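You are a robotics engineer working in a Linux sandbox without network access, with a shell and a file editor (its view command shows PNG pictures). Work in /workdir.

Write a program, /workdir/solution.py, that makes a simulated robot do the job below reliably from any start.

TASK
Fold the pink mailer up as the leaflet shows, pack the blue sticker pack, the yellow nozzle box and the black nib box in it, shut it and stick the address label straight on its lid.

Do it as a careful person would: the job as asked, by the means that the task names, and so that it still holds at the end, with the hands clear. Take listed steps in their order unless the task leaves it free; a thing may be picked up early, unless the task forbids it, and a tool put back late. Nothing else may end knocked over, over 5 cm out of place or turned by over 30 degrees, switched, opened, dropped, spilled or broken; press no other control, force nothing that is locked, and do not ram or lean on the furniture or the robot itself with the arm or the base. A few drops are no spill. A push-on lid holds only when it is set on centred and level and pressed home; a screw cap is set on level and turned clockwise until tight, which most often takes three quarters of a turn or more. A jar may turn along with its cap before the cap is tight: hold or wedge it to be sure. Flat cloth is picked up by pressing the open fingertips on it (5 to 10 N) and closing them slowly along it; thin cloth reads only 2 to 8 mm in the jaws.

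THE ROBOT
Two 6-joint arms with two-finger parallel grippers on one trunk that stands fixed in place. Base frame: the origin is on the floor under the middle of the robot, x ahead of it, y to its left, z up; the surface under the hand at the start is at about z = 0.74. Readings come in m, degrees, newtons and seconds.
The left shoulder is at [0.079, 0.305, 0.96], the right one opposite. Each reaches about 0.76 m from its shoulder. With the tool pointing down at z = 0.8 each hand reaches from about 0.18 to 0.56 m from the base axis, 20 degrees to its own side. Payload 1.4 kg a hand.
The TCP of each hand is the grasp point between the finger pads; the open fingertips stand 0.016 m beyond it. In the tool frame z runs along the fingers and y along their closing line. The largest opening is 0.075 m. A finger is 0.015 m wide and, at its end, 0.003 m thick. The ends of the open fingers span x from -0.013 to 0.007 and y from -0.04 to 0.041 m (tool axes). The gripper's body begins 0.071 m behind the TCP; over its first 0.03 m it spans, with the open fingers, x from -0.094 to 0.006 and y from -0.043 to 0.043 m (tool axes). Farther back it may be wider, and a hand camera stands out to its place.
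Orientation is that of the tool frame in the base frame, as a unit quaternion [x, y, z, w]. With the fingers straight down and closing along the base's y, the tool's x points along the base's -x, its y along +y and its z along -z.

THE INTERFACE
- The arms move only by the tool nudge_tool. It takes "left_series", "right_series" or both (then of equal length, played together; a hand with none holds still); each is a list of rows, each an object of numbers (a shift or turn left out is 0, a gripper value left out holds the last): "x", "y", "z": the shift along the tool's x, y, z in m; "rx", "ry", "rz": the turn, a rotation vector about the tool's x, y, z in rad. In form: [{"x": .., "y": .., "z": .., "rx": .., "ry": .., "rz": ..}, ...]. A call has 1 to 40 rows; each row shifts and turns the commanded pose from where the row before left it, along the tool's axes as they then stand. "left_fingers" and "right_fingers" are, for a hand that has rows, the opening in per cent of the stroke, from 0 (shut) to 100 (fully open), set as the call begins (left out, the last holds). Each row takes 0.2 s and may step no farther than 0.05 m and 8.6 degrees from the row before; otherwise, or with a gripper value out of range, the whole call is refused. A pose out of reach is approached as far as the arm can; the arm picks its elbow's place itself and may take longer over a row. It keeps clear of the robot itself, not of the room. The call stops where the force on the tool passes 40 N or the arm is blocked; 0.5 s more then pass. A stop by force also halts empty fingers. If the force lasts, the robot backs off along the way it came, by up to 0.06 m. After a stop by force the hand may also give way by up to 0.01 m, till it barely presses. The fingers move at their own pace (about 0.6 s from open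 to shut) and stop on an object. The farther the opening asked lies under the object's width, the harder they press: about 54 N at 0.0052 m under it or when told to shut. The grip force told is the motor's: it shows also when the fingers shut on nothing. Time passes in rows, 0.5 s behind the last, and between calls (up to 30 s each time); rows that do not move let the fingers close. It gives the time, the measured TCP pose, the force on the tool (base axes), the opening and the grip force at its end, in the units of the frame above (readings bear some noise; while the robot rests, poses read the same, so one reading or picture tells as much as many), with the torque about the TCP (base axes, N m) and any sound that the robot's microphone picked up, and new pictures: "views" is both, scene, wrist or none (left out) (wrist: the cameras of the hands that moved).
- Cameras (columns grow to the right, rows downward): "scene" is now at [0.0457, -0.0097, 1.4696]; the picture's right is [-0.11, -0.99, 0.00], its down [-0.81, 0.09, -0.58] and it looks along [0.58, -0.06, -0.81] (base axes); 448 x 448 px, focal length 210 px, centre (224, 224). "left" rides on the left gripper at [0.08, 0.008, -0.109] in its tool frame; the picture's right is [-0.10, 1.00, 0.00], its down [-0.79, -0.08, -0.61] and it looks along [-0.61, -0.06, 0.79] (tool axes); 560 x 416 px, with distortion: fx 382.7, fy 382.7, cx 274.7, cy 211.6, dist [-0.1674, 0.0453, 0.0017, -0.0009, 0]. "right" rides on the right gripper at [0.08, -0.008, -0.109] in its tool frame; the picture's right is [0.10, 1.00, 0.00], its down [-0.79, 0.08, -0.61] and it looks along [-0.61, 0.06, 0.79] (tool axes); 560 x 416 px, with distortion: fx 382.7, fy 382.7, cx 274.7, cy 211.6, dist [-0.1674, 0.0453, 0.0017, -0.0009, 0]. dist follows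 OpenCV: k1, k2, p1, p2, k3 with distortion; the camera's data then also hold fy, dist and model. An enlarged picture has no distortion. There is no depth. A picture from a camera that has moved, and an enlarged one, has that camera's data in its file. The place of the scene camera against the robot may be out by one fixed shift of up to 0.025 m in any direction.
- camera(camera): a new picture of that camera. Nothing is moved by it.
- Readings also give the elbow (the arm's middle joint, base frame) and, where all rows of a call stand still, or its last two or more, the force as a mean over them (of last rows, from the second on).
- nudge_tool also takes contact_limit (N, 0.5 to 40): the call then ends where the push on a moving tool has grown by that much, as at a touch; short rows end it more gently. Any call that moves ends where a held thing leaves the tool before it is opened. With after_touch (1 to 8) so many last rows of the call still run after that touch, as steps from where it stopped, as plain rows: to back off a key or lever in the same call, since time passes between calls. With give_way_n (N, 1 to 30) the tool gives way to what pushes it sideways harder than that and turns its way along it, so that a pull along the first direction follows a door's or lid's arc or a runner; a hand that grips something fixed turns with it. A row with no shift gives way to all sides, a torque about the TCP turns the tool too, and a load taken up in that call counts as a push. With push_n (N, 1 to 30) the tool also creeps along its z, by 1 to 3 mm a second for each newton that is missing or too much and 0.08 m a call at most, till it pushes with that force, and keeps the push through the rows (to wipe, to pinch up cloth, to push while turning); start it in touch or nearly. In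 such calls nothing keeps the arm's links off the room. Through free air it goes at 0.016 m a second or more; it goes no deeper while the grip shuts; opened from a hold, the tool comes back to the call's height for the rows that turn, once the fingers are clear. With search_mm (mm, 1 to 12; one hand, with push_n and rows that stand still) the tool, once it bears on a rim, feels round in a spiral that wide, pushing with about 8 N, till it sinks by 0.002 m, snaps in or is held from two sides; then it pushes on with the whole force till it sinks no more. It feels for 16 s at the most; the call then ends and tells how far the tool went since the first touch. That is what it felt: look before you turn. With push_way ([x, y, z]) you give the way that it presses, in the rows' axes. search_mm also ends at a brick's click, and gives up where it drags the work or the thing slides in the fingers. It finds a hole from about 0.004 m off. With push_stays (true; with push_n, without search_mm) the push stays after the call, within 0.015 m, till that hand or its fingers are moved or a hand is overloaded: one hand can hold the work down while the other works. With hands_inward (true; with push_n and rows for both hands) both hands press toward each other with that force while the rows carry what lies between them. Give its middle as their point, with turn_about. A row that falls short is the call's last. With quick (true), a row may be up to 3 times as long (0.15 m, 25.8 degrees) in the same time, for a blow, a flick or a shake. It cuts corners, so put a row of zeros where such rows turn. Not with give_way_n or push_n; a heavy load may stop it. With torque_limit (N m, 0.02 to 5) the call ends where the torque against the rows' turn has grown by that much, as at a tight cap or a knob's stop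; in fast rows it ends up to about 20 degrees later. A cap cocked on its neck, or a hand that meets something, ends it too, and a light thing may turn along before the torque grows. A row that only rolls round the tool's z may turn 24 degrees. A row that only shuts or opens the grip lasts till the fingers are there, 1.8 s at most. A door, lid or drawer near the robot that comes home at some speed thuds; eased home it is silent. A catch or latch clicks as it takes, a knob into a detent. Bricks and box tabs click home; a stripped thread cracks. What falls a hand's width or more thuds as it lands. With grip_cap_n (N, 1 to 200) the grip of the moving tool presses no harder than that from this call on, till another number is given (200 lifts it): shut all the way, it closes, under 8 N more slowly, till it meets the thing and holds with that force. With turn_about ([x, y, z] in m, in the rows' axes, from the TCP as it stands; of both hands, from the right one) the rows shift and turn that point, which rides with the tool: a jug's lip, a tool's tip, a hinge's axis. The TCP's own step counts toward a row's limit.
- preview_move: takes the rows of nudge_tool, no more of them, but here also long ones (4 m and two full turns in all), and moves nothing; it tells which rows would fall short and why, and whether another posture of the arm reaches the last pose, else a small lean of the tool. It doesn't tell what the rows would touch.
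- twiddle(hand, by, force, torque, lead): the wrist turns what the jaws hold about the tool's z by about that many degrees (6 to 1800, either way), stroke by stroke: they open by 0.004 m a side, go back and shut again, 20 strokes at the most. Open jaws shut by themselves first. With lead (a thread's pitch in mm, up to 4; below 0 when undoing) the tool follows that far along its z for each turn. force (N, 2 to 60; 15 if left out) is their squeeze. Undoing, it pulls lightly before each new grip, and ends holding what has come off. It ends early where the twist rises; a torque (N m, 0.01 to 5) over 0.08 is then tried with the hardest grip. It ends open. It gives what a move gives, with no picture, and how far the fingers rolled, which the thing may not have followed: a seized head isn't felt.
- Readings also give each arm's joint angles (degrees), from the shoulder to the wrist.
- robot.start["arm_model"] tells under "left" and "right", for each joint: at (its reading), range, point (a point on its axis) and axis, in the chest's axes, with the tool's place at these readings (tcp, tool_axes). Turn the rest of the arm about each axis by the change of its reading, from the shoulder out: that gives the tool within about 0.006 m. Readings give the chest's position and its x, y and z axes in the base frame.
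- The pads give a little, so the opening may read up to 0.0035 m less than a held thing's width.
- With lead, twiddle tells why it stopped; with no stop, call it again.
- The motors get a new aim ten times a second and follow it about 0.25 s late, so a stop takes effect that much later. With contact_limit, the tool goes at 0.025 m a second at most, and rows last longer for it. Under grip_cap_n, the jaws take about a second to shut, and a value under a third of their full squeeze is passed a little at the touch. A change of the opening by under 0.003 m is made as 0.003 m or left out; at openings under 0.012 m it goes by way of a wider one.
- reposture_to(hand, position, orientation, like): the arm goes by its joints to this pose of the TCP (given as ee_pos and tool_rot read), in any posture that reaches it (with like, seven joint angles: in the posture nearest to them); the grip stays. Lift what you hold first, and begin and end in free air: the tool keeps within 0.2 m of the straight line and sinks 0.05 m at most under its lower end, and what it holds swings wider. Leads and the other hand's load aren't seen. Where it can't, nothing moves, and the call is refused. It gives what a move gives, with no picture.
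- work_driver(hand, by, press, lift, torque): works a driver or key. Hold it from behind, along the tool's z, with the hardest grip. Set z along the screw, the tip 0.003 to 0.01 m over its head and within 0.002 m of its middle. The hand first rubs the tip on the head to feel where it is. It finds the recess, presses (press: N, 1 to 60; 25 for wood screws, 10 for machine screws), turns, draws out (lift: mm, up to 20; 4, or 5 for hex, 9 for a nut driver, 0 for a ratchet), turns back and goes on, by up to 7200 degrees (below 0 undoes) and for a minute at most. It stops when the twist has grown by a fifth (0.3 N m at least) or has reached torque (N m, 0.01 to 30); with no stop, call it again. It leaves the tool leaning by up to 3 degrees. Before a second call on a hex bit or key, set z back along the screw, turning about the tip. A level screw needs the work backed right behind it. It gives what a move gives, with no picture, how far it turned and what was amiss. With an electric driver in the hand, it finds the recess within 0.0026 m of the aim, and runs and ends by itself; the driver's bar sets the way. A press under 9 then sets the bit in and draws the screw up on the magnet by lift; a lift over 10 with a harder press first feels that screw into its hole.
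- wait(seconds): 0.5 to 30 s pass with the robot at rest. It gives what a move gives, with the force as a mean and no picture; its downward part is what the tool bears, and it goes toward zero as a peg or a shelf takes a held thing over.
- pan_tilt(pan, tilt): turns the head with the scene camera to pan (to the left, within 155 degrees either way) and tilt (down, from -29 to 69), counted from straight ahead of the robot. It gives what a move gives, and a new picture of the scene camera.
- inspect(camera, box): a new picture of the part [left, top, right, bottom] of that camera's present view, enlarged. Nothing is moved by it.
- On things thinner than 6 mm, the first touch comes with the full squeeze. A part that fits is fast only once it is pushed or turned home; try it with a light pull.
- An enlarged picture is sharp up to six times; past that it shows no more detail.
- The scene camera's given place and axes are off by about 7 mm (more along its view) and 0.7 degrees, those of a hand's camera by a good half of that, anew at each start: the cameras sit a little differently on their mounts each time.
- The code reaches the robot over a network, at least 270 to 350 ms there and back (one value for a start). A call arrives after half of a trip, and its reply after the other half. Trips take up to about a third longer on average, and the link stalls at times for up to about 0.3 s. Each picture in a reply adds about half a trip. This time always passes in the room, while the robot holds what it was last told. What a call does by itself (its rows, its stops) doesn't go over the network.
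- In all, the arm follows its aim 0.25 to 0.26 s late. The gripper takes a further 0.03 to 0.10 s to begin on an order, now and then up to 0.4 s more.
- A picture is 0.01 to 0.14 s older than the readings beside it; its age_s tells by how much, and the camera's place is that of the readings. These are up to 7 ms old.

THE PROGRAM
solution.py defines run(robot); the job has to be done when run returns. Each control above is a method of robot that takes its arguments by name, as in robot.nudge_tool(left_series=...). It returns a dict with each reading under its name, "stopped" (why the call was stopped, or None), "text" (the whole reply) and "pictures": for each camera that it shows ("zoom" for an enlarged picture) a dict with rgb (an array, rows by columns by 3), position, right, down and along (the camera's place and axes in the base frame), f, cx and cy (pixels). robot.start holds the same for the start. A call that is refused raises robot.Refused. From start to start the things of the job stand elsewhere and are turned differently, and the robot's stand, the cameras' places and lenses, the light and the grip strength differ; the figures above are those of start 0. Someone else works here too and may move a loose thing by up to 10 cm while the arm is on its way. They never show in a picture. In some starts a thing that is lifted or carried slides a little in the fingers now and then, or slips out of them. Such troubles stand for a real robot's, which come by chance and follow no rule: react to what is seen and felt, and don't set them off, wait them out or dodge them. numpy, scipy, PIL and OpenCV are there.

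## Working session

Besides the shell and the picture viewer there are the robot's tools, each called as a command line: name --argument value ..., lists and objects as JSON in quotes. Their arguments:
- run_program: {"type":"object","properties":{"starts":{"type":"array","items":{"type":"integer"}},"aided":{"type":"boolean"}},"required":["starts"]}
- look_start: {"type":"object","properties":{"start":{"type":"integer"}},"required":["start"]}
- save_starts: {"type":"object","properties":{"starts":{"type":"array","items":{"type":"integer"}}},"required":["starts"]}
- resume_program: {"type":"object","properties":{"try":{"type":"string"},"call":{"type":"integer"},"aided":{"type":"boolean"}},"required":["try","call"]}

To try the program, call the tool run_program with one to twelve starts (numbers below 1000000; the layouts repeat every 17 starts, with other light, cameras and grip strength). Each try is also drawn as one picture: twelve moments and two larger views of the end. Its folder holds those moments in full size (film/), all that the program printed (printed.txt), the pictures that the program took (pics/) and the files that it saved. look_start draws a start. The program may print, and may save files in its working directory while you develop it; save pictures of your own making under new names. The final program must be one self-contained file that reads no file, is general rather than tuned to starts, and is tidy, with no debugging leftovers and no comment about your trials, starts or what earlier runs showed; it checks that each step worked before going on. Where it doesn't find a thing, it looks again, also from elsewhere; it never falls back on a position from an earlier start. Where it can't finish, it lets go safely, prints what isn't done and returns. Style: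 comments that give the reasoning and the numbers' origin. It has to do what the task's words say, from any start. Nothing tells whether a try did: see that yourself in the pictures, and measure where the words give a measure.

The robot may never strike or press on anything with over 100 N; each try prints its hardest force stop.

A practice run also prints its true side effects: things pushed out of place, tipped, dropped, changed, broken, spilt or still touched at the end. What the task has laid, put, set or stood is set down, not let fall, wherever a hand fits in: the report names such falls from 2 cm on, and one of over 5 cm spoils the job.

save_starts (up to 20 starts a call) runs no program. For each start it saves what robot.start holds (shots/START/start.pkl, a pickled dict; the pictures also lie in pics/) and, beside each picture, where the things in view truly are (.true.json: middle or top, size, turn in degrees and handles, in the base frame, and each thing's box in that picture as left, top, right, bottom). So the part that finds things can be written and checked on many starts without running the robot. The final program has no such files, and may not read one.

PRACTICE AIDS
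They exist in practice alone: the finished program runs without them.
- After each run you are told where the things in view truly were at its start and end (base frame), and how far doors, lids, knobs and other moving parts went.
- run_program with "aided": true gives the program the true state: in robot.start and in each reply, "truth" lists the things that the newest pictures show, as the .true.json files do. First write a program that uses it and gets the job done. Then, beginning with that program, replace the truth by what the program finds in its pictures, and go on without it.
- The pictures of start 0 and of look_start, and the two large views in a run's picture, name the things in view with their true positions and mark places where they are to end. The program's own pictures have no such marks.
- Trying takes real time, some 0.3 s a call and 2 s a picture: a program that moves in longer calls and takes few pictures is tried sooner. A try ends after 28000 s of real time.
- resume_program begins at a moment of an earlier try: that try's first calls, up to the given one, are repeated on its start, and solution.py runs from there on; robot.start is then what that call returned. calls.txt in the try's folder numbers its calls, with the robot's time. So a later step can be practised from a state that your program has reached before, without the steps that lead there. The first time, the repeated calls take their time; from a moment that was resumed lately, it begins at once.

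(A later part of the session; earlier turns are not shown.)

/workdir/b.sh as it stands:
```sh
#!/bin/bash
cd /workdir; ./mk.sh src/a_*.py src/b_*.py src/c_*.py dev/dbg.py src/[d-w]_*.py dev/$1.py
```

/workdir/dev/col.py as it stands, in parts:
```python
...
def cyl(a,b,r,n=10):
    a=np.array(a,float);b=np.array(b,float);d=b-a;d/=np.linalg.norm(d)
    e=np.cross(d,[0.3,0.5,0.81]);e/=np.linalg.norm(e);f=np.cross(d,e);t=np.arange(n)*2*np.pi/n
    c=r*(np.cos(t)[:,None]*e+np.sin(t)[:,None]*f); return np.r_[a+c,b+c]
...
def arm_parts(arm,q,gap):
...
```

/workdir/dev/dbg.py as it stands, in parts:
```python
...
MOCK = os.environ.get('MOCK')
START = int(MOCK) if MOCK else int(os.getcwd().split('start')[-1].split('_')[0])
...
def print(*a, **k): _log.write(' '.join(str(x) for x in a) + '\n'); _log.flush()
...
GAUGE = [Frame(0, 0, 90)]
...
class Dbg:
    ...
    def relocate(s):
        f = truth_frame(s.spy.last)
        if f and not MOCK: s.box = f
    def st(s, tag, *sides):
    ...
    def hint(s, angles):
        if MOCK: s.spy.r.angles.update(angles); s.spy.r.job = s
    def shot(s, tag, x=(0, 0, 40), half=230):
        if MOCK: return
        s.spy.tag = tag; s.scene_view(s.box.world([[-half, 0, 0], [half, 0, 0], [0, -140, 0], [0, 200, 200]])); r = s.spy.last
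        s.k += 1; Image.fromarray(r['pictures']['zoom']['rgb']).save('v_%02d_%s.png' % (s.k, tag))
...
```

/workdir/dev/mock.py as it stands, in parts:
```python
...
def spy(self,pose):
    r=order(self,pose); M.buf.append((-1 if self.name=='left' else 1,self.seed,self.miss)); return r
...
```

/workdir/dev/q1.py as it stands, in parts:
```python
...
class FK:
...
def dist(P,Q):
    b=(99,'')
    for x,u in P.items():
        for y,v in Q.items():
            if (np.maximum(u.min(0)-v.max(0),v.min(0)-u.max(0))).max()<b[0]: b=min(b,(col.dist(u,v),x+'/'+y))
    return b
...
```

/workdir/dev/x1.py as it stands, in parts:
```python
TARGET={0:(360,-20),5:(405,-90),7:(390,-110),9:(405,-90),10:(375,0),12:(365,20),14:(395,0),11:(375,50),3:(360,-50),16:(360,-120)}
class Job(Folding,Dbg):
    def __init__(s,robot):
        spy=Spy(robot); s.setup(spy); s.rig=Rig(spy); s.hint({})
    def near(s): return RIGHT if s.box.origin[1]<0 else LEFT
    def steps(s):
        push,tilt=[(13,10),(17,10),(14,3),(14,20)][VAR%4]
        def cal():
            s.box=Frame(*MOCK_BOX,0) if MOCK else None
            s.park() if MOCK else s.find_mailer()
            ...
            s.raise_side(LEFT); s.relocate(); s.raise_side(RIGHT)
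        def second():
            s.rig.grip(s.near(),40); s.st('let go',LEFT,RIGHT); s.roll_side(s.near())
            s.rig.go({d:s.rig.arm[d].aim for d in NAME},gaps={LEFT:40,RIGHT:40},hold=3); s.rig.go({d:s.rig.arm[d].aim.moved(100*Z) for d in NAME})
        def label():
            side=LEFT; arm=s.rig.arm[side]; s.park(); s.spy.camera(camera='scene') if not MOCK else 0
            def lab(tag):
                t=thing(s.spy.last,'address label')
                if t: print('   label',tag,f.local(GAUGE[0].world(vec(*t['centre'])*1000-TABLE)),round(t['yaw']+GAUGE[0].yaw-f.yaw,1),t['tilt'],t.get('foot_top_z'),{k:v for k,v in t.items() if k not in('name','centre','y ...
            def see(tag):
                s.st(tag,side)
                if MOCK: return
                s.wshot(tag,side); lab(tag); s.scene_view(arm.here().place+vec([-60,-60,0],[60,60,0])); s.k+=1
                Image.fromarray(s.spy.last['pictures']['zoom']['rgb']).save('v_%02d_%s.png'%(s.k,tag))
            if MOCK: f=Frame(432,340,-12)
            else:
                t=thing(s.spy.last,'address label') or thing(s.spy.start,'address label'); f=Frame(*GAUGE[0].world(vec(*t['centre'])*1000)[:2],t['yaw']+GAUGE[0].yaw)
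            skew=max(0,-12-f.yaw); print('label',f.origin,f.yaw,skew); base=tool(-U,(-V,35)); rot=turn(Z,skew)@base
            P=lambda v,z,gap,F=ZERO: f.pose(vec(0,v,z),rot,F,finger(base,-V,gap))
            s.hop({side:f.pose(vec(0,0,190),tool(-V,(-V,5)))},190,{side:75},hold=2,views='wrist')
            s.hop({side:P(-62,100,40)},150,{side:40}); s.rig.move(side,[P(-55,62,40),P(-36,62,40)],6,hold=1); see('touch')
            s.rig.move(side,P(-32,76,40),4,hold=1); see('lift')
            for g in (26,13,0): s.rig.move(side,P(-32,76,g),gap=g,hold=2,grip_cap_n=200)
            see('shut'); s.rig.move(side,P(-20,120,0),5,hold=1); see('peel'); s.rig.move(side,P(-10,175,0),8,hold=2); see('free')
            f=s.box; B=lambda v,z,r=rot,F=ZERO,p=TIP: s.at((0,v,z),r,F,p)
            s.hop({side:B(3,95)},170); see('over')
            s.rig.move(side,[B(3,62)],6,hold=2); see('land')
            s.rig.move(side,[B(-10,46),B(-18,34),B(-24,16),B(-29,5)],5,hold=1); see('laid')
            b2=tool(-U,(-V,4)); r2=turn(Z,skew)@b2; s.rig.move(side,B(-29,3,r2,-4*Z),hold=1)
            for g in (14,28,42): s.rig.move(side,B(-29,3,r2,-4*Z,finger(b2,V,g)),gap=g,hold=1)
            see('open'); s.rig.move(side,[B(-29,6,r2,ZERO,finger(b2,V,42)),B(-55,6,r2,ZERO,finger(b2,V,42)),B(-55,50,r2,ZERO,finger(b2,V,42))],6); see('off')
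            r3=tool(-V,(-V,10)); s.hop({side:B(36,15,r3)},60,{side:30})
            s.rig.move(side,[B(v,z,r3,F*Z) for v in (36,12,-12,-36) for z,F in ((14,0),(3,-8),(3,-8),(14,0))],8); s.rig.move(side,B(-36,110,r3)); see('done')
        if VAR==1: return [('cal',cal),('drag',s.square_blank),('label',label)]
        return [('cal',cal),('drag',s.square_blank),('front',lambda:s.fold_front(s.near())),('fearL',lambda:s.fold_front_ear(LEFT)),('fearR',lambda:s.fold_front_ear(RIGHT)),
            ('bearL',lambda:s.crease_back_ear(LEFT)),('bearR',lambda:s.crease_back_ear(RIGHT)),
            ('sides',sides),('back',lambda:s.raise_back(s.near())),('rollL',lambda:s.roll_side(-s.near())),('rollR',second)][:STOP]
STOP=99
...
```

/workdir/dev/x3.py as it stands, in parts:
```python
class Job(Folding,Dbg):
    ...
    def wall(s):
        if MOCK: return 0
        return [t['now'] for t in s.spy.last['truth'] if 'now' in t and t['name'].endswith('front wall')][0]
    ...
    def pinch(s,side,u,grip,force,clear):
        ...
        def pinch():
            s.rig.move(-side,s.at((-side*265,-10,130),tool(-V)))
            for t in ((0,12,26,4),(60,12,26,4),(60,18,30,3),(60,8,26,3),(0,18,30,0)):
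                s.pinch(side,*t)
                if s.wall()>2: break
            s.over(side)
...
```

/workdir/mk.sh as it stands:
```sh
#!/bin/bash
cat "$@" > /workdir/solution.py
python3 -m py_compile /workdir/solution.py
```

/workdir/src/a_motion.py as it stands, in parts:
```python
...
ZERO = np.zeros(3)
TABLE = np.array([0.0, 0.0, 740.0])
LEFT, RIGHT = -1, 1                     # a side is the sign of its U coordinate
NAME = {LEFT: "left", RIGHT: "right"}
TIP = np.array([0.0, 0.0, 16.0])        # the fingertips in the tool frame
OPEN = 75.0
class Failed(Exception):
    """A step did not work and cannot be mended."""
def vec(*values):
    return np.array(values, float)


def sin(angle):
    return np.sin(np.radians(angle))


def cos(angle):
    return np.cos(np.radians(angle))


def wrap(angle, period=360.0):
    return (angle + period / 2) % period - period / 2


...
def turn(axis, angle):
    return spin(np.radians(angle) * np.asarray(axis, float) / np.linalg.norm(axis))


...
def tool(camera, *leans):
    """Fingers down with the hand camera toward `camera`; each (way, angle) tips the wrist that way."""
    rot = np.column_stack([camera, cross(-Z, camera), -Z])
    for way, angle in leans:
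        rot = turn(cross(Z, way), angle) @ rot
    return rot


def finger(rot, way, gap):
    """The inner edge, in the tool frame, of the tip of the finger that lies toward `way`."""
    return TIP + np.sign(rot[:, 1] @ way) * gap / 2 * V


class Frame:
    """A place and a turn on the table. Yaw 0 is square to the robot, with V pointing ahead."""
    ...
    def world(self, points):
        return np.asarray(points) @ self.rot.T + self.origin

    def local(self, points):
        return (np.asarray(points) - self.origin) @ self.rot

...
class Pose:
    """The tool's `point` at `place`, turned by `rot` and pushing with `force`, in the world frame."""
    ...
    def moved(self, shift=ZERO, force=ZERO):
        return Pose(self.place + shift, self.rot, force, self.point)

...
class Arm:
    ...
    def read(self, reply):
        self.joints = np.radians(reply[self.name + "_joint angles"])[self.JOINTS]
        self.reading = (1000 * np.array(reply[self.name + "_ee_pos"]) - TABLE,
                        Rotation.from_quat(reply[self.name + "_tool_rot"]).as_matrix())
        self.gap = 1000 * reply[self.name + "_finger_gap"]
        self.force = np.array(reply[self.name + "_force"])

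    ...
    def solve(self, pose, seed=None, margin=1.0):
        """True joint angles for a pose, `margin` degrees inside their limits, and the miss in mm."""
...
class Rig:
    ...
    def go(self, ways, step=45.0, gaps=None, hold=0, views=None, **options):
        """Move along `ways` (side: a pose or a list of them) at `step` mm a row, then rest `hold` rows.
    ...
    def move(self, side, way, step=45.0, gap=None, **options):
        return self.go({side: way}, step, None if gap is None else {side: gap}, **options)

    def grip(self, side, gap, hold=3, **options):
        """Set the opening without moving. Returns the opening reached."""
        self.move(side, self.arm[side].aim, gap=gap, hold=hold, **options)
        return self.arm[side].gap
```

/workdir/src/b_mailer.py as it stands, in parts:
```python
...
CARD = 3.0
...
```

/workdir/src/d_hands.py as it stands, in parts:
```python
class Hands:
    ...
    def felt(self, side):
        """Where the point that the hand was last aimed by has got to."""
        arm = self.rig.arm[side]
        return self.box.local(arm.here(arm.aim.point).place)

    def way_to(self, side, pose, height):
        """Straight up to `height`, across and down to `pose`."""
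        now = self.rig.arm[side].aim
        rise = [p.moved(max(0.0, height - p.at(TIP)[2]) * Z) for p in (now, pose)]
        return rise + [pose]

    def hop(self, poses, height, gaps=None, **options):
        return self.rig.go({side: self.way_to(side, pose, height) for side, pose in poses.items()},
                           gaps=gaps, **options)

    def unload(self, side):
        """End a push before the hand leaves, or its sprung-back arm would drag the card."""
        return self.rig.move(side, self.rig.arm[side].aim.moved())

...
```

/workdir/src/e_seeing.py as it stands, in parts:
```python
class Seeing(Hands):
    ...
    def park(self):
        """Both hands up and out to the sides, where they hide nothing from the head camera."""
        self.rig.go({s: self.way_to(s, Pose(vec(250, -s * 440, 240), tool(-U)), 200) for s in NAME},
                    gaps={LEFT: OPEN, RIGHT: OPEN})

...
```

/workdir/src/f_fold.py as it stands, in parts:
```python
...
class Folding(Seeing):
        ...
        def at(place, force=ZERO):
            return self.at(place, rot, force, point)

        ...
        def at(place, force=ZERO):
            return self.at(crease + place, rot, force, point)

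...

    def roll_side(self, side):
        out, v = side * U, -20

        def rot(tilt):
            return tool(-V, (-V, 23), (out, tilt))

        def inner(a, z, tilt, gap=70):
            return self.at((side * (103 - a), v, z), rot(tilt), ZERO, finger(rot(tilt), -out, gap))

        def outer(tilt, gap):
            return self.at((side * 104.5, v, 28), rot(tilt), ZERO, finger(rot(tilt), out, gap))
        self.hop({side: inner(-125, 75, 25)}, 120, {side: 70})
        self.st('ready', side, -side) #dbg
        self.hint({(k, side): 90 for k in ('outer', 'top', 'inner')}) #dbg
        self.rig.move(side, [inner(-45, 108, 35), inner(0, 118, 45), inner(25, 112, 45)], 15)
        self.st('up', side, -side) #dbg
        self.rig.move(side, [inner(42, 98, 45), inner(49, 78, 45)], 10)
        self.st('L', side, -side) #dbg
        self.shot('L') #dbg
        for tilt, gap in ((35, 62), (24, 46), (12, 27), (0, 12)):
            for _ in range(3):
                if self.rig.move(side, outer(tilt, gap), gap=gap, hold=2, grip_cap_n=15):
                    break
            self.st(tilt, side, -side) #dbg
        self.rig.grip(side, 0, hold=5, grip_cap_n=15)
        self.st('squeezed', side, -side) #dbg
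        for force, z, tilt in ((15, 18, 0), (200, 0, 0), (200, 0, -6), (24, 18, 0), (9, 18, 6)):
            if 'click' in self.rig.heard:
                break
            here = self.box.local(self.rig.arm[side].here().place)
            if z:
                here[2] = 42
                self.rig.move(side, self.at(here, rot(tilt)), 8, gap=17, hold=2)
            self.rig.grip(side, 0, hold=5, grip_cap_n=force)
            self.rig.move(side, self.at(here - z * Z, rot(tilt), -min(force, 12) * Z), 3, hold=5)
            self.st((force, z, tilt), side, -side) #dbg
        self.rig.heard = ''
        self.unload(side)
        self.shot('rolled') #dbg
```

View /workdir/pics/m.png

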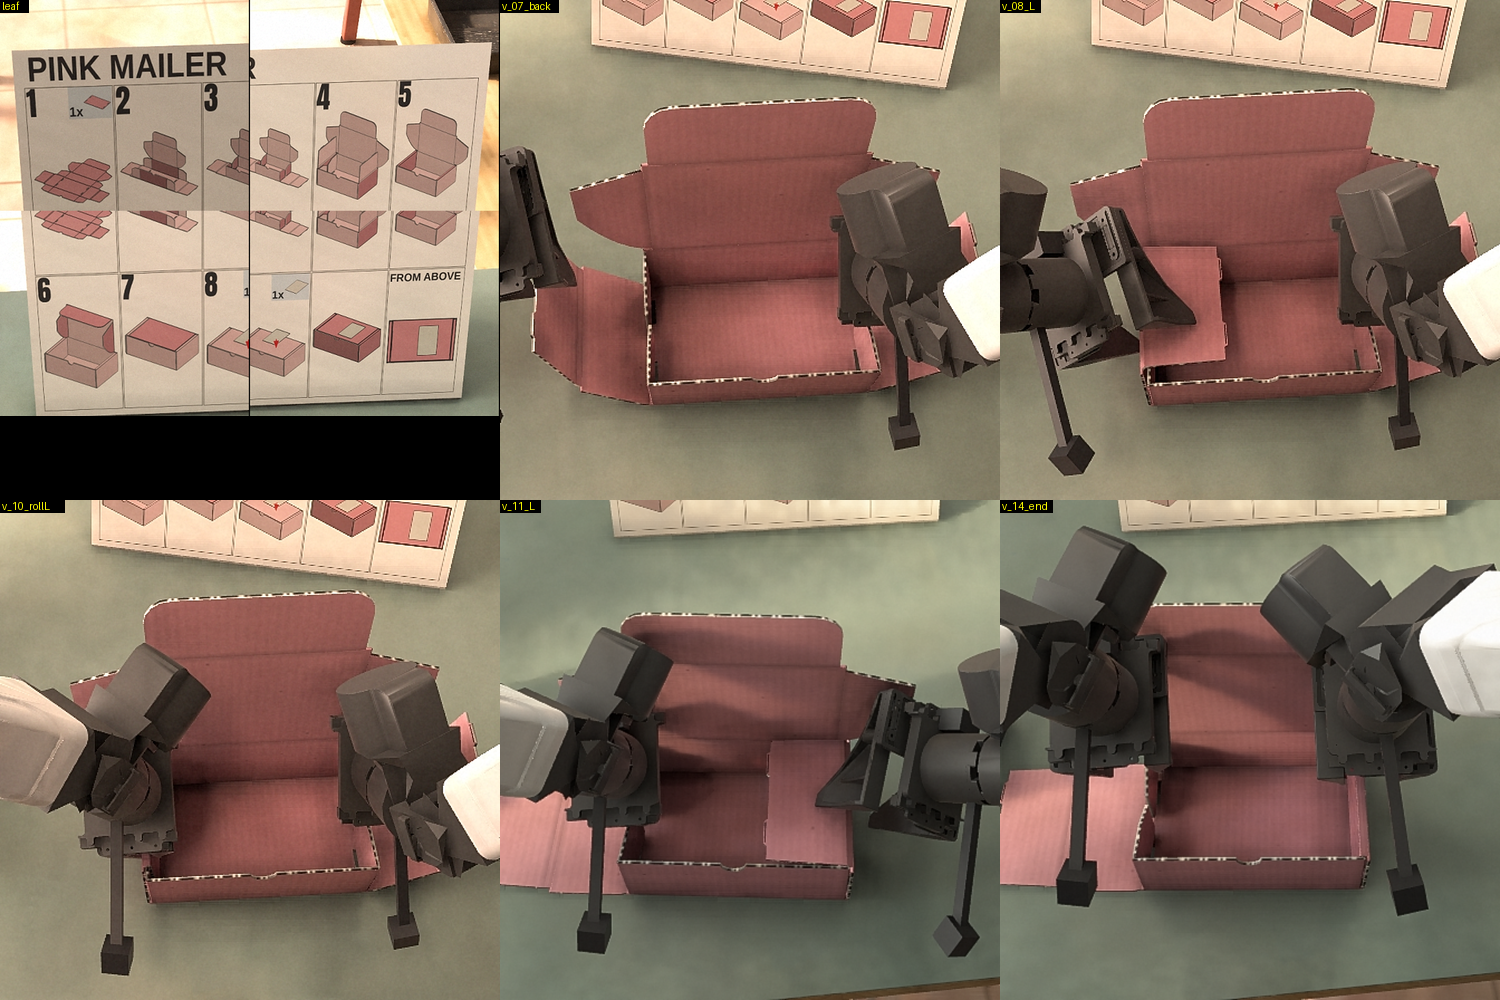

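```bash
cd /workdir && cat dev/q1.py | head -70; echo ------; cat dev/q2.py | head -50; echo -----; cat dev/q3.py | head -60; echo ----; cat dev/col.py; cat dev/things.py
```

```text
import sys,os,pickle,itertools,numpy as np
sys.path.insert(0,'/workdir/dev'); sys.path.insert(0,'/workdir'); os.environ['MOCK']='9'
from solution import *
import col
start=pickle.load(open('/workdir/shots/9/start.pkl','rb')); A={s:Arm(start,s) for s in NAME}
class FK:
    def __init__(s,a): s.a=a
    def fk(s,q,full): p,R,P,A=s.a.chain(q); return (p+s.a.shift)/1000,R,(P+s.a.shift)/1000,A
def parts(side,pose,gap):
    a=A[side]; q,m=a.solve(pose,a.home); mg=np.degrees(np.minimum(q-a.low,a.high-q)).min()
    return col.arm_parts(FK(a),q,gap),m,mg
def dist(P,Q):
    b=(99,'')
    for x,u in P.items():
        for y,v in Q.items():
            if (np.maximum(u.min(0)-v.max(0),v.min(0)-u.max(0))).max()<b[0]: b=min(b,(col.dist(u,v),x+'/'+y))
    return b
if __name__=='__main__':
  box=Frame(370,-40,0); out=U
  for lean in (24,33):
    rot=tool(out,(out,lean),(-V,6)); pt=finger(rot,-V,64)
    for u in (70,85):
        PP=[parts(RIGHT,box.pose(vec(u,v,z),rot,ZERO,pt),64) for v,z in ((-133,3),(-114,40),(-64,55),(-30,42),(-12,6))]
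        for hu in (0,15):
            for nm,h in (('rob35',tool(-V,(-V,10),(-out,35))),('rob45',tool(-V,(-V,5),(-out,45))),('rob52',tool(-V,(-V,0),(-out,52))),('out36',tool(-out,(-out,36)))):
                H,m,mg=parts(LEFT,box.pose(vec(hu,27,3),h),0)
                print(lean,u,hu,nm,round(m),round(mg),[round(dist(P[0],H)[0]) for P in PP],'low',round(min(v[:,2].min() for k,v in H.items() if k not in('f+a','f-a'))))
------
exec(open('dev/q1.py').read().split("if __name__")[0]); from things import T,place
TRUNK={'a':col.cyl((0,0,-700),(0,0,700),45),'b':col.box((-50,140),(-420,420),(140,162))}
def ok(side,pose,mg=4):
    a=A[side]
    for seed in (a.home,):
        q,m=a.solve(pose,seed,mg)
        if m<1: return q
for n in range(0):
    o=[]
    for g in ('blue sticker pack','yellow nozzle box','black nib box'):
        r=place(n,g)
        if r is None: o.append('?'); continue
        c,y=r; best=None
        for flip in (0,180):
            cam=turn(Z,y+flip)@U; w=cross(Z,cam)
            for ph in (24,31,38):
                for ps in (0,8,-8,16,-16):
                    rot=turn(cam,ps)@tool(cam,(cam,ph))
                    if all(ok(RIGHT,Pose(c*(U+V)+12*cam+h*Z,rot)) is not None for h in (11,50)):
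                        k=(abs(ps),ph,wrap(y+flip)); best=min(best,k) if best else k
        o.append(f'({c[0]:.0f},{c[1]:.0f}) y{y:.0f} {best}')
    print(n,*o)
print('label')
def lrot(f,al,be):
    d=turn(Z,-al)@V; r=np.column_stack([cross(Z,d),Z,d]); r=np.column_stack([cross(Z,d),cross(d,cross(Z,d)),d])
    return f.rot@turn(U,-be)@r
for n in list(range(17))+[(366,-68),(366,-150),(374,58),(430,0)]:
    if type(n)==int:
        c,y=place(n,'address label'); f=Frame(c[0],c[1],y+90)
    else: c,y=n,-90; f=Frame(*n,0)
    o=[]
    for al,be in ((0,45),(0,30),(30,30),(45,25),(45,10),(60,20),(75,15)):
        p=Pose(f.world(vec(-al/3,-33,75)),lrot(f,al,be)); q=ok(LEFT,p)
        if q is None: o.append('  -'); continue
        P=col.arm_parts(FK(A[LEFT]),q,20); P.pop('upper'); o.append('%3.0f'%dist(P,TRUNK)[0])
    print(n,f'({c[0]:.0f},{c[1]:.0f}) y{y+90:.0f}',*o)
-----
exec(open('dev/q1.py').read().split("if __name__")[0]); from things import T,place
TRUNK={'a':col.cyl((0,0,-700),(0,0,700),45),'b':col.box((-50,140),(-420,420),(140,162))}
def ok(side,pose,mg=4):
    a=A[side]; q,m=a.solve(pose,a.home,mg)
    if m<1: return q
def lrot(f,al,be,flip):
    d=turn(Z,-al)@V; r=np.column_stack([cross(Z,d),cross(d,cross(Z,d)),d])
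    return f.rot@turn(U,-be)@r@turn(Z,180*flip)
opts=[(0,45),(0,55),(0,65),(15,50),(-15,50),(30,50),(-30,50)]
print(opts)
for n in list(range(17))+[(366,-68),(366,-150),(374,58),(366,130),(430,0)]:
    if type(n)==int:
        c,y=place(n,'address label'); f=Frame(c[0],c[1],y+90)
    else: c,y=n,-90; f=Frame(*n,0)
    o=[]
    for flip in (0,1):
      for al,be in opts:
        p=Pose(f.world(vec(0,-33,75)),lrot(f,al,be,flip)); q=ok(LEFT,p)
        if q is None: o.append('  -'); continue
        P=col.arm_parts(FK(A[LEFT]),q,20); P.pop('upper'); o.append('%3.0f'%dist(P,TRUNK)[0])
      o.append('|')
    print('%10s'%str(n),f'({c[0]:.0f},{c[1]:4.0f}) y{y+90:3.0f}',*o)
----
# offline collision model: convex point sets per link
import numpy as np
from scipy.spatial import ConvexHull
def cyl(a,b,r,n=10):
    a=np.array(a,float);b=np.array(b,float);d=b-a;d/=np.linalg.norm(d)
    e=np.cross(d,[0.3,0.5,0.81]);e/=np.linalg.norm(e);f=np.cross(d,e);t=np.arange(n)*2*np.pi/n
    c=r*(np.cos(t)[:,None]*e+np.sin(t)[:,None]*f); return np.r_[a+c,b+c]
def box(x,y,z): return np.array([(a,b,c) for a in x for b in y for c in z],float)
def hand_parts(gap):
    P={}
    for s,n in((1,'f+'),(-1,'f-')):
        g=gap/2
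        P[n+'a']=np.array([(x,s*y,z) for x,t,z in[(6,2,16),(-5,2,16),(6,6,-12),(-32,4,-12)] for y in(g,g+t)],float)
        P[n+'b']=np.array([(x,s*y,z) for x,t,z in[(6,6,-12),(-32,4,-12),(6,21,-50),(-70,12,-42),(-94,10,-52),(6,26,-72),(-94,26,-72)] for y in(g,g+t)],float)
    P['plate']=box((-94,6),(-44,44),(-71,-92))
    P['motor']=cyl((-44.5,0,-92),(-44.5,0,-135),30)
    P['cam']=box((72,106),(-22,22),(-138,-103)); P['stalk']=cyl((-20,0,-124),(85,0,-120),5,6)
    return P
def arm_parts(arm,q,gap):
    p,R,P,A=arm.fk(q,True); out={k:p*1000+v@R.T for k,v in hand_parts(gap).items()}
    P=P*1000; z=R[:,2]; c5=p*1000+R@np.array([-44.5,0,-166]); a5=(P[4]-c5); a5/=np.linalg.norm(a5)
    out['m6']=cyl(c5+32*z,c5-30*z,31)
    out['m5']=cyl(c5+30*a5,c5+92*a5,31)
    out['l4']=np.r_[cyl(c5+35*a5,c5+75*a5,28),cyl(P[3]-32*A[3],P[3]+32*A[3],32)]
    out['fore']=cyl(P[3],P[2]+(P[3]-P[2])*0.15,38)
    out['upper']=cyl(P[1],P[2],42)
    return out
def dist(A,B,it=40):
    """distance between convex hulls (Frank-Wolfe/Gilbert), 0 if they meet"""
    x=A.mean(0)-B.mean(0); lo=-1e9
    for _ in range(it):
        n=np.linalg.norm(x)
        if n<0.3: return 0.
        s=A[np.argmin(A@x)]-B[np.argmax(B@x)]; lo=max(lo,s@x/n)
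        if n-lo<0.5 or lo>60: break
        d=s-x; x=x+d*min(1,-(x@d)/(d@d))
    return max(lo,0.)
import pickle,glob,json,numpy as np
# true start places of the things, from any start of each layout
T={}
for n in range(17):
    d={}
    for f in glob.glob(f'/workdir/shots/{n}/pics/*.true.json'):
        for t in json.load(open(f))['things']: d[t['name']]=t
    T[n]=d
def place(n,name):
    d=T[n]
    if name in d: return np.array(d[name]['centre'])*1000-[0,0,740],d[name]['yaw']
    if name=='address label':
        f=d['label feeder']; a=np.radians(f['yaw']-90); return np.array(f['centre'])*1000-[0,0,740-38]+38*np.array([np.cos(a),np.sin(a),0]),f['yaw']
```

```bash
cd /workdir && python3 - <<'E'
s=open('src/f_fold.py').read()
i=s.index('    def roll_side')
s=s[:i]+'''    def roll_side(self, side):
        """Raise a side's outer wall and roll its inner wall over the ears until both tabs click into the floor."""
        out, v, arm = side * U, -20, self.rig.arm[side]
        holder = self.rig.arm[-side].aim

        def rot(tilt):
            return tool(-V, (-V, 23), (out, tilt))

        def inner(centre, radius, angle, tilt, force=0.0):
            """The inner fingertip `angle` inward of straight above `centre`, pushing on along its arc."""
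            place = side * 103 * U + v * V + centre * Z + radius * (cos(angle) * Z - sin(angle) * out)
            return self.at(place, rot(tilt), -force * (cos(angle) * out + sin(angle) * Z), finger(rot(tilt), -out, 40))

        def outer(tilt, gap, z=42, force=0.0):
            return self.at((side * 104.5, v, z), rot(tilt), -force * Z, finger(rot(tilt), out, gap))
        self.hop({side: inner(1.5, 140, -66, 25)}, 135, {side: 40})
        self.st('ready', side, -side) #dbg
        self.hint({(k, side): 90 for k in ('outer', 'top', 'inner')}) #dbg
        self.rig.move(side, [inner(1.5, 96, a, t, 1.5) for a, t in ((-55, 28), (-35, 36), (-15, 45), (0, 45))], 15)
        self.st('up', side, -side) #dbg
        # Of the two creases on top the inner one is the weaker. Only a push close to it bends the outer
        # one as well, and unless that has turned by 80 degrees the tabs do not get down to the slots.
        arc = [inner(73, 22 + a / 25, a, 45, min(5, 1 + a / 15)) for a in range(20, 101, 16)]
        for part in (arc[:3], arc[3:]):
            self.rig.go({side: part, -side: [holder.moved(force=holder.force - 0.6 * p.force * (U + V)) for p in part]}, 6)
            self.st('L', side, -side) #dbg
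        self.shot('L') #dbg
        self.rig.move(-side, holder)
        for tilt, gap in ((35, 30), (23, 22), (11, 15), (0, 0)):
            for _ in range(3):
                if self.rig.move(side, outer(tilt, max(gap, 10), force=tilt / 9), gap=gap, hold=2, grip_cap_n=20):
                    break
            self.st(tilt, side, -side) #dbg
        self.rig.heard = ''
        for squeeze in (20, 35, 12, 60):
            self.rig.grip(side, 0, grip_cap_n=squeeze)
            self.rig.move(side, outer(0, 10, 24, 12), 3, hold=3)
            self.st(('slid', squeeze), side, -side) #dbg
            if 'click' in self.rig.heard or MOCK:
                break
            self.unload(side)
            self.rig.move(side, outer(0, 17), 8, gap=17, hold=2)
        else:
            raise Failed("the tabs of a side wall do not lock")
        self.rig.move(side, outer(0, 10, self.felt(side)[2], 18), grip_cap_n=200)

    def roll_sides(self, holder):
        self.roll_side(-holder)
        self.unload(holder)
        self.rig.grip(holder, 40)
        self.st('let go', LEFT, RIGHT) #dbg
        self.roll_side(holder)
        self.rig.go({s: self.rig.arm[s].aim.moved() for s in NAME})
        self.rig.go({s: self.rig.arm[s].aim for s in NAME}, gaps={LEFT: 36, RIGHT: 36}, hold=3)
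        self.rig.go({s: self.rig.arm[s].aim.moved(100 * Z) for s in NAME}, 25)
        self.st('rolled', LEFT, RIGHT) #dbg
'''
open('src/f_fold.py','w').write(s)
E
cat > src/g_pack.py <<'E'


# Length and width of each thing, and where it is to lie across the box, in the order of packing.
# They end 8 mm apart, which leaves room for a fingertip, and clear of where the lid's wings come down.
GOODS = {"blue sticker pack": (85, 52, -52), "black nib box": (70, 40, 58), "yellow nozzle box": (75, 48, 6)}
GOODS_HEIGHT = 16.0


class Packing(Folding):
    """Putting the goods into the open mailer."""

    def grasp_for(self, thing, base, width):
        """A pose that takes a thing across its width, and its lean. The hand has to lean toward
        its camera by 22 degrees or more, or its body would meet the upright lid at the box."""
        arm = self.rig.arm[RIGHT]
        for roll in (0, 5, -5, 10, -10):
            for lean in (24, 31, 38):
                for camera in (-thing.rot[:, 1], thing.rot[:, 1]):
                    height = base + 5 + abs(sin(roll)) * width / 2
                    pose = Pose(thing.origin + (4 + lean / 2) * camera + height * Z, turn(camera, roll) @ tool(camera, (camera, lean)))
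                    if all(arm.solve(pose.moved(rise * Z), arm.home, 3)[1] < 1 for rise in (0, 50)):
                        return pose, lean
        return None, None

    def pack(self, name):
        length, width, u = GOODS[name]
        arm, gate = self.rig.arm[RIGHT], self.at((235, -35, 125), tool(-V, (-V, 24)))
        thing, base = self.find_thing(name)
        pose, lean = self.grasp_for(thing, base, width)
        if pose is None:
            raise Failed("out of reach")
        self.rig.move(RIGHT, [gate, pose.moved(100 * Z), pose.moved(50 * Z)], gap=min(OPEN, width + 22), hold=1, views="wrist")
        self.rig.move(RIGHT, pose, 12, hold=1)
        self.rig.grip(RIGHT, 0, hold=4, grip_cap_n=25)
        self.st('held', RIGHT) #dbg
        # The outer finger thickens upward: near a side wall the hand leans inward to clear the wall's top.
        rot = tool(-V, (-V, lean), (-U, 10 * round(u / 55)))
        place = self.at((u, -lean / 2, CARD + 5 + abs(sin(10 * round(u / 55))) * width / 2), rot)
        self.rig.move(RIGHT, [pose.moved(30 * Z), pose.moved(110 * Z), gate, place.moved(100 * Z)], 35, hold=1, views="wrist")
        self.st('over', RIGHT) #dbg
        self.rig.move(RIGHT, [place.moved(15 * Z), place.moved(-1 * Z)], 12, hold=1)
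        self.st('down', RIGHT) #dbg
        self.rig.grip(RIGHT, width + 6, hold=2)
        self.rig.move(RIGHT, [place.moved(25 * Z), place.moved(105 * Z)], 25)
        self.goods(name) #dbg
E
cat > src/h_lid.py <<'E'


HINGE = vec(0, 64, 72.5)                # the lid's crease, once the back wall stands


def lid_point(opening, tuck=0.0, along=0.0):
    """The point `along` the tuck from its crease, with the lid `opening` degrees open and the tuck bent by `tuck`."""
    return HINGE + 125 * vec(0, -cos(opening), sin(opening)) + along * vec(0, -cos(opening - tuck), sin(opening - tuck))


class Shutting(Packing):
    """Steps 6 and 7 of the leaflet."""

    def beside_lid(self, side, place, back=0.0, point=TIP):
        """The hand reaches in from the side, under the tuck, with a finger before and behind the lid."""
        rot = tool(side * U, (side * U, 58))
        return self.at(vec(*place) - back * rot[:, 2], rot, ZERO, point)

    def fold_wing(self, side):
        out, gap = side * U, 46
        rot, crease = tool(out, (out, 58)), vec(side * 92.5, 64, 150)
        point, hold = finger(rot, -V, gap), self.beside_lid(-side, (-side * 62, 64, 187))
        self.rig.go({side: [self.beside_lid(side, (side * 190, 82, 190), 0, point), self.beside_lid(side, (side * 125, 82, 150), 0, point)],
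                     -side: [self.beside_lid(-side, (-side * 62, 64, 187), 60), hold]}, 25, {side: gap, -side: 50})
        self.rig.grip(-side, 0, grip_cap_n=60)
        self.st('lid held', side, -side) #dbg
        angles = range(-15, 166, 15)
        pushes = [np.clip(a / 10, 0, 4) * (-sin(a) * out - cos(a) * V) for a in angles]
        for part in (slice(0, 5), slice(5, 9), slice(9, 13)):
            self.rig.go({side: [self.at(crease + 36 * (cos(a) * out - sin(a) * V), rot, push, point) for a, push in zip(angles, pushes)][part],
                         -side: [hold.moved(force=self.box.rot @ (-0.7 * push - 8 * Z)) for push in pushes][part]}, 12)
            self.st('swept', side, -side) #dbg
        self.rig.go({side: self.at(crease - 36 * out - 2 * V, rot), -side: hold}, 5, {side: 0}, hold=8, grip_cap_n=20)
        self.st('clamped', side, -side) #dbg
        self.rig.grip(side, 50)
        self.rig.move(side, self.beside_lid(side, (side * 62, 62, 215)), 15)
        self.rig.grip(-side, 50)
        self.hint({('wing', side): 95}) #dbg
        self.st('wing', side) #dbg

    def fold_tuck(self, side):
        """Bend the tuck in a pinch. Left resting at about 55 degrees, its springback will hold the lid shut."""
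        self.rig.go({side: self.beside_lid(side, (side * 45, 64, 225)),
                     -side: [self.beside_lid(-side, (-side * 62, 64, 215), 110), self.at((-side * 230, -20, 200), tool(-V, (-side * U, 25)))]}, 25)
        self.rig.grip(side, 0, grip_cap_n=200)
        rot = tool(side * U, (side * U, 58))

        def bent(angle, force=8):
            # The push down the lid keeps the box from tipping or sliding.
            return self.at(side * 45 * U + lid_point(90, angle, 27.5), turn(U, angle) @ rot, -force * Z)
        self.rig.move(side, [bent(a) for a in range(0, 51, 10)])
        self.st('50', side) #dbg
        self.rig.move(side, [bent(a) for a in range(60, 101, 10)], hold=10)
        self.st('100', side) #dbg
        self.rig.move(side, [bent(a) for a in range(90, 59, -10)] + [bent(55, 0)])
        self.hint({'tuck': 55}) #dbg
        self.rig.grip(side, 30)
        aim = self.rig.arm[side].aim
        self.rig.move(side, aim.moved(-75 * aim.rot[:, 2]), 20)
        self.st('tuck', side) #dbg

    def lower_lid(self, side):
        """Press the lid down with the tuck still outside. That leads the wings in and sets the lid's crease."""
        rot = tool(side * U, (side * U, 25), (-V, 10))

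        def on_ridge(opening, force):
            return self.at(lid_point(opening) - 4 * V + (2 + 12 * max(0, sin(opening - 55))) * Z, rot, -force * Z)
        self.hop({side: on_ridge(90, 0).moved(15 * Z)}, 275, {side: 28})
        self.st('over', side) #dbg
        self.hint({'lid': 85}) #dbg
        for part in ((90, 84, 78, 70), (62, 54, 46, 38), (30, 22, 14, 6)):
            self.rig.move(side, [on_ridge(a, 3.5 + 5 * sin(a) ** 2) for a in part], 8, hold=25 if part[-1] < 10 else 0)
            self.st(part[-1], side) #dbg
        self.rig.move(side, [on_ridge(a, 2 - a / 25) for a in (15, 25, 35, 45)] + [on_ridge(45, 0).moved(45 * Z)], 15)
        self.hint({'lid': 50}) #dbg
        self.st('lowered', side) #dbg

    def tuck_in(self, side, opening, tuck):
        """One hand stands behind the box; the other's fingertip bends the tuck in past the front wall."""
        out = side * U
        rot, back = tool(out, (out, 20), (-V, 40)), tool(-out, (-out, 40), (-V, 3))
        stop = vec(0, 68, 55)

        def on_tuck(opening, bend, above=0.0):
            return lid_point(opening, bend, 42) + (3.5 + above) * vec(0, sin(opening - bend), cos(opening - bend))
        self.rig.go({side: self.way_to(side, self.at(on_tuck(opening, tuck, 12), rot), 200),
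                     -side: self.way_to(-side, self.at(stop + 10 * V, back), 200)}, gaps={LEFT: 0, RIGHT: 0})
        self.st('ready', side, -side) #dbg
        self.hint({'lid': 75, 'tuck': 110}) #dbg
        lag = np.zeros(3)
        for way in ([(opening, tuck), (40, 70), (39, 85)], [(39, 100), (38, 115)], [(38, 115)], [(34, 114), (29, 113)], [(25, 111), (21, 108)]):
            places = [on_tuck(*state) for state in way]
            pushes = [np.clip((bend - tuck) / 5, 0, 8) * (HINGE - p) / np.linalg.norm(HINGE - p) - max(0, 40 - a) / 10 * Z
                      for p, (a, bend) in zip(places, way)]
            self.rig.go({side: [self.at(p + lag, rot, push) for p, push in zip(places, pushes)],
                         -side: [self.at(stop - lag * V / 2, back, -push * V) for push in pushes]}, 6, hold=1)
            lag = lag + 0.7 * (places[-1] - self.felt(side) + (self.felt(-side) - stop) * V) * (V + Z)
            self.st(way[-1], side, -side) #dbg
        self.shot('steered') #dbg
        here = {s: self.felt(s) for s in NAME}
        self.rig.go({side: [self.at(here[side] - 8 * V, rot), self.at(here[side] - 35 * V + 10 * Z, rot)],
                     -side: [self.at(here[-side], back), self.at(here[-side] + 5 * V, back)]}, 8)
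        self.st('released', side, -side) #dbg
        self.hint({'lid': 90, 'tuck': 90}) #dbg

    def press_lid(self, side):
        rot = tool(side * U, (side * U, 20), (-V, 10))

        def on_lid(opening, force):
            return self.at(HINGE + 105 * vec(0, -cos(opening), sin(opening)) + 3 * Z, rot, -force * Z)
        self.hop({side: on_lid(42, 0)}, 165)
        self.rig.move(side, [on_lid(a, f) for a, f in ((30, 0), (22, 3), (14, 6), (7, 8), (0, 14))], 6, hold=25)
        self.st('pressed', side) #dbg
        self.rig.move(side, [on_lid(0, 0), on_lid(42, 0)], 15)
        self.st('shut', side) #dbg
E
python3 - <<'E'
s=open('/workdir/dev/x1.py').read()
s=s.replace('class Job(Folding,Dbg):','''class Job(Shutting,Dbg):
    def find_thing(s,name):
        if MOCK:
            import things; c,y=things.place(START%17,name); return Frame(c[0],c[1],y+90),8
        s.spy.camera(camera='scene'); t=thing(s.spy.last,name) or thing(s.spy.start,name); c=GAUGE[0].world(vec(*t['centre'])*1000-TABLE)
        return Frame(c[0],c[1],t['yaw']+GAUGE[0].yaw+90),c[2]-8
    def goods(s,*names):
        if MOCK: return
        s.spy.camera(camera='scene')
        for n in names:
            t=thing(s.spy.last,n)
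            if t: print('   ',n,s.box.local(GAUGE[0].world(vec(*t['centre'])*1000-TABLE)),round(wrap(t['yaw']+GAUGE[0].yaw-s.box.yaw,180),1),t['tilt'])''')
s=s.replace("('rollL',lambda:s.roll_side(-s.near())),('rollR',second)][:STOP]","""('roll',lambda:s.roll_sides(s.near())),('goods',goods),
            ('wings',wings),('tuck',lambda:s.fold_tuck(-s.near())),('lower',lambda:s.lower_lid(s.near())),('in',tuck_in),('press',lambda:s.press_lid(s.near()))][:STOP]""")
i=s.index("        def second():"); j=s.index("        def label():")
s=s[:i]+'''        def goods():
            s.park(); s.shot('open')
            for n in GOODS: s.pack(n)
            s.park(); s.goods(*GOODS)
        def wings():
            s.rig.go({d:s.beside_lid(d,(d*200,60,230)) for d in NAME}); s.fold_wing(s.near()); s.relocate(); s.fold_wing(-s.near())
        def tuck_in():
            s.tuck_in(s.near(),90-s.prev.get('lid',50),s.prev.get('tuck',55))
'''+s[j:]
open('/workdir/dev/x1.py','w').write(s)
E
grep -o "pink mailer [a-z ]*" runs/036_start9/printed.txt | sort | uniq | head -30; python3 - <<'E'
import pickle
c=pickle.load(open('/workdir/runs/036_start9/calls.pkl','rb'))
print([t['name'] for t in c[-1]['r']['truth']])
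E
./b.sh x1 && python3 dev/mock.py 9 366,-68 | sed -n '/^roll/,$p'
```

```text
['pink mailer', 'blue sticker pack', 'pink mailer inside', 'yellow nozzle box', 'black nib box', 'address label', 'pink mailer right inner wall', 'pink mailer left inner wall', 'pink mailer right front ear', 'pink mailer left front ear', 'pink mailer right wall top', 'pink mailer left wall top', 'pink mailer right outer wall', 'pink mailer left outer wall', 'pink mailer left back ear', 'pink mailer right back ear']
roll
  23 plates=0(l:f-b/('top', -1))
  0 plates=0(l:f+b/('outer', -1))
  let go plates=0(l:f+b/('front ear', -1))
  L plates=0(l:f+b/('front ear', -1))
  23 plates=0(r:f+b/('top', 1))
  0 plates=0(r:f+b/('front ear', 1))
goods
  down card=8(r:plate/front)
wings
  lid held joint=1(r6) -miss=-47(r) card=8(r:plate/front) plates=0(l:f+b/lid)
  swept plates=0(l:f+b/lid)
  swept card=8(r:plate/tuck) plates=0(l:f+b/lid)
  clamped card=7(r:plate/tuck) plates=0(r:f+b/lid)
  wing card=7(r:plate/tuck)
  lid held plates=0(r:f+b/lid)
  swept card=8(l:plate/tuck) plates=0(r:f+b/lid)
  clamped card=7(l:plate/tuck) plates=0(r:f+b/lid)
  wing card=7(l:plate/tuck)
tuck
  50 joint=1(r4) -miss=-42(r) plates=0(l:f+b/tuck)
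  100 joint=1(l4) -miss=-125(l) plates=0(l:f-b/('wing', -1)) trunk=8(l:l4/1)
  tuck joint=1(l4) -miss=-75(l) plates=0(l:f+b/('wing', -1)) trunk=19(l:l4/1)
lower
  over joint=1(r4) -miss=-27(r)
in
  ready arms=18(plate/plate) card=9(l:plate/lid) plates=0(l:f-b/back)
  (39, 85) plates=0(l:f-b/back)
  (38, 115) plates=0(l:f+b/back)
  released plates=0(l:f+b/back) trunk=0(r:plate/1)
press
  pressed arms=17(fore/plate) trunk=13(r:plate/1)
  shut arms=21(l4/plate)
time 499
```

```bash
cd /workdir && cat > dev/q4.py <<'E'
exec(open('dev/q1.py').read().split("if __name__")[0])
TRUNK={'a':col.cyl((0,0,-700),(0,0,700),45),'b':col.box((-50,140),(-420,420),(140,162))}
def chk(side,pose,gap=3,tr=True):
    a=A[side]; q,m=a.solve(pose,a.home,3)
    if m>1: return '  -'
    if not tr: return '  +'
    P=col.arm_parts(FK(a),q,gap); P.pop('upper'); return '%3.0f'%min(99,dist(P,TRUNK)[0])
BOX=[(366,-68),(366,-150),(374,58),(430,0),(470,0)]
if __name__=='__main__':
  for cam in (1,-1):
    for L in (20,40,58,75,90):
        o=[]
        for b in BOX[:4]:
            box=Frame(*b,0)
            for side in (RIGHT,):
                rot=tool(cam*side*U,(side*U,L))
                o.append(''.join(chk(side,box.pose(side*45*U+lid_point(90,t,27.5),turn(U,t)@rot)) for t in (0,20,40,60,80,100)))
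        print(cam,L,*o,sep=' |')
E
python3 dev/q4.py
```

```text
1 20  99 96 99 99 47  -  99 99 99 99  -  -   - 99 89 99 54  -   - 99 99 76 63  -
1 40  99 99 99 99 44  -  99 99 99 99  -  -  99 72 80 99 46  -  99 99 99 99 61  -
1 58  99 99 99 99 55  -  99 99 99 99 61  -  99 99 99 94 59  -  99 99 99 99 88  -
1 75  99 99 99 99 77  -   -  -  -  -  -  -  99 99 99 99 63  -  99 99 99 99 99  -
1 90   -  -  -  -  -  -   -  -  -  -  -  -  99 99 99 99 99  -  64 96 99 99 99  -
-1 20  99 99 99 99 50  -  99 99 99 99 55  -   -  -  - 71 54  -  99 99 99 99 64  -
-1 40  99 99 99 99 63  -  99 99 99 99 73  -   -  - 99 99 63  -  99 99 99 99 99  -
-1 58  99 99 99 99 76  -  99 99 99 99 91  -   -  - 99 99 65  -  99 99 99 99 99  -
-1 75  99 99 99 99 99  -   - 99 99 73  -  -   -  -  - 99 99 99   -  - 93 81 99 99
-1 90   -  -  -  -  -  -   -  -  -  -  -  -   -  -  -  - 99 99   -  -  -  - 99 99
```

```bash
cd /workdir && cat > dev/q5.py <<'E'
exec(open('dev/q4.py').read().split("if __name__")[0])
def mg(side,pose):
    a=A[side]; q,m=a.solve(pose,a.home,0); d=np.degrees(np.minimum(q-a.low,a.high-q))
    return '  -  ' if m>1 else '%3.0f:%d'%(d.min(),d.argmin()+1)
out=U
for x in (380,410,440):
  for y in (-30,0,30):
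    box=Frame(x,y,0); rot=tool(U,(U,58)); pt=finger(rot,-V,46)
    w=[mg(RIGHT,box.pose(vec(*p),rot,ZERO,pt)) for p in ((175,82,185),(125,82,150),(92,28,150),(58,55,150))]
    t=max(t for t in range(60,110,2) if chk(RIGHT,box.pose(45*U+lid_point(90,t,27.5),turn(U,t)@rot),tr=False)=='  +')
    lo=[mg(RIGHT,box.pose(lid_point(90)+27*Z,tool(U,(U,o),(-V,f)))) for o,f in ((25,10),(35,10),(25,20),(10,20))]
    st=[chk(RIGHT,box.pose(vec(0,-85,85),tool(U,(U,o),(-V,f)))) for o,f in ((20,40),(35,30),(20,30))]
    bk=[mg(RIGHT,box.pose(vec(0,78,55),tool(U,(U,o),(-V,f)))) for o,f in ((40,3),(40,-3),(25,0))]
    print(x,y,*w,'| tuck',t,'|',*lo,'|',*st,'|',*bk)
E
python3 dev/q5.py
```

```text
Traceback (most recent call last):
  File "/workdir/dev/q5.py", line 1, in <module>
    exec(open('dev/q4.py').read().split("if __name__")[0])
    ~~~~^^^^^^^^^^^^^^^^^^^^^^^^^^^^^^^^^^^^^^^^^^^^^^^^^^
  File "<string>", line 1
    exec(open('dev/q1.py').read().split("
                                        ^
SyntaxError: unterminated string literal (detected at line 1)
```

```bash
cd /workdir && (sed '/^if __name__/,$d' dev/q1.py; sed -n '2,/^BOX/p' dev/q4.py) > dev/qq.py && sed -i '1s/.*/exec(open("dev\/qq.py").read())/' dev/q5.py && python3 dev/q5.py
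```

```text
380 -30  11:4  30:5  31:5  32:5 | tuck 82 |  29:4  39:4  44:4  29:4 |  14  32  33 |  54:5  51:5  47:4
380 0  19:4  30:5  32:5  33:5 | tuck 82 |  28:4  39:4  43:4  26:4 |  19  32  37 |  55:5  52:5  45:4
380 30  27:4  31:5  33:5  35:5 | tuck 84 |  26:4  38:4  41:4  21:4 |  20  35  39 |  57:5  53:5  43:4
410 -30   6:4  26:4  31:5  32:5 | tuck 84 |  25:4  35:4  41:4  26:4 |  46  61  61 |  53:5  50:4  41:4
410 0  14:4  30:5  32:5  33:5 | tuck 84 |  23:4  35:4  40:4  22:4 |  43  60  61 |  54:5  50:4  38:4
410 30  22:4  31:5  33:5  34:5 | tuck 86 |  19:4  34:4  38:4  15:4 |  44  60  61 |  56:5  50:4  35:4
440 -30   -    19:4  31:5  31:5 | tuck 86 |  18:4  30:4  38:4  21:4 |  62  67  73 |  53:5  42:4  33:4
440 0   6:4  26:4  31:5  32:5 | tuck 88 |  14:4  29:4  36:4  14:4 |  61  75  78 |  54:4  42:4  29:4
440 30  14:4  31:5  33:5  34:5 | tuck 88 |   -    26:4  33:4   -   |  61  65  90 |  53:4  41:4  22:4
```

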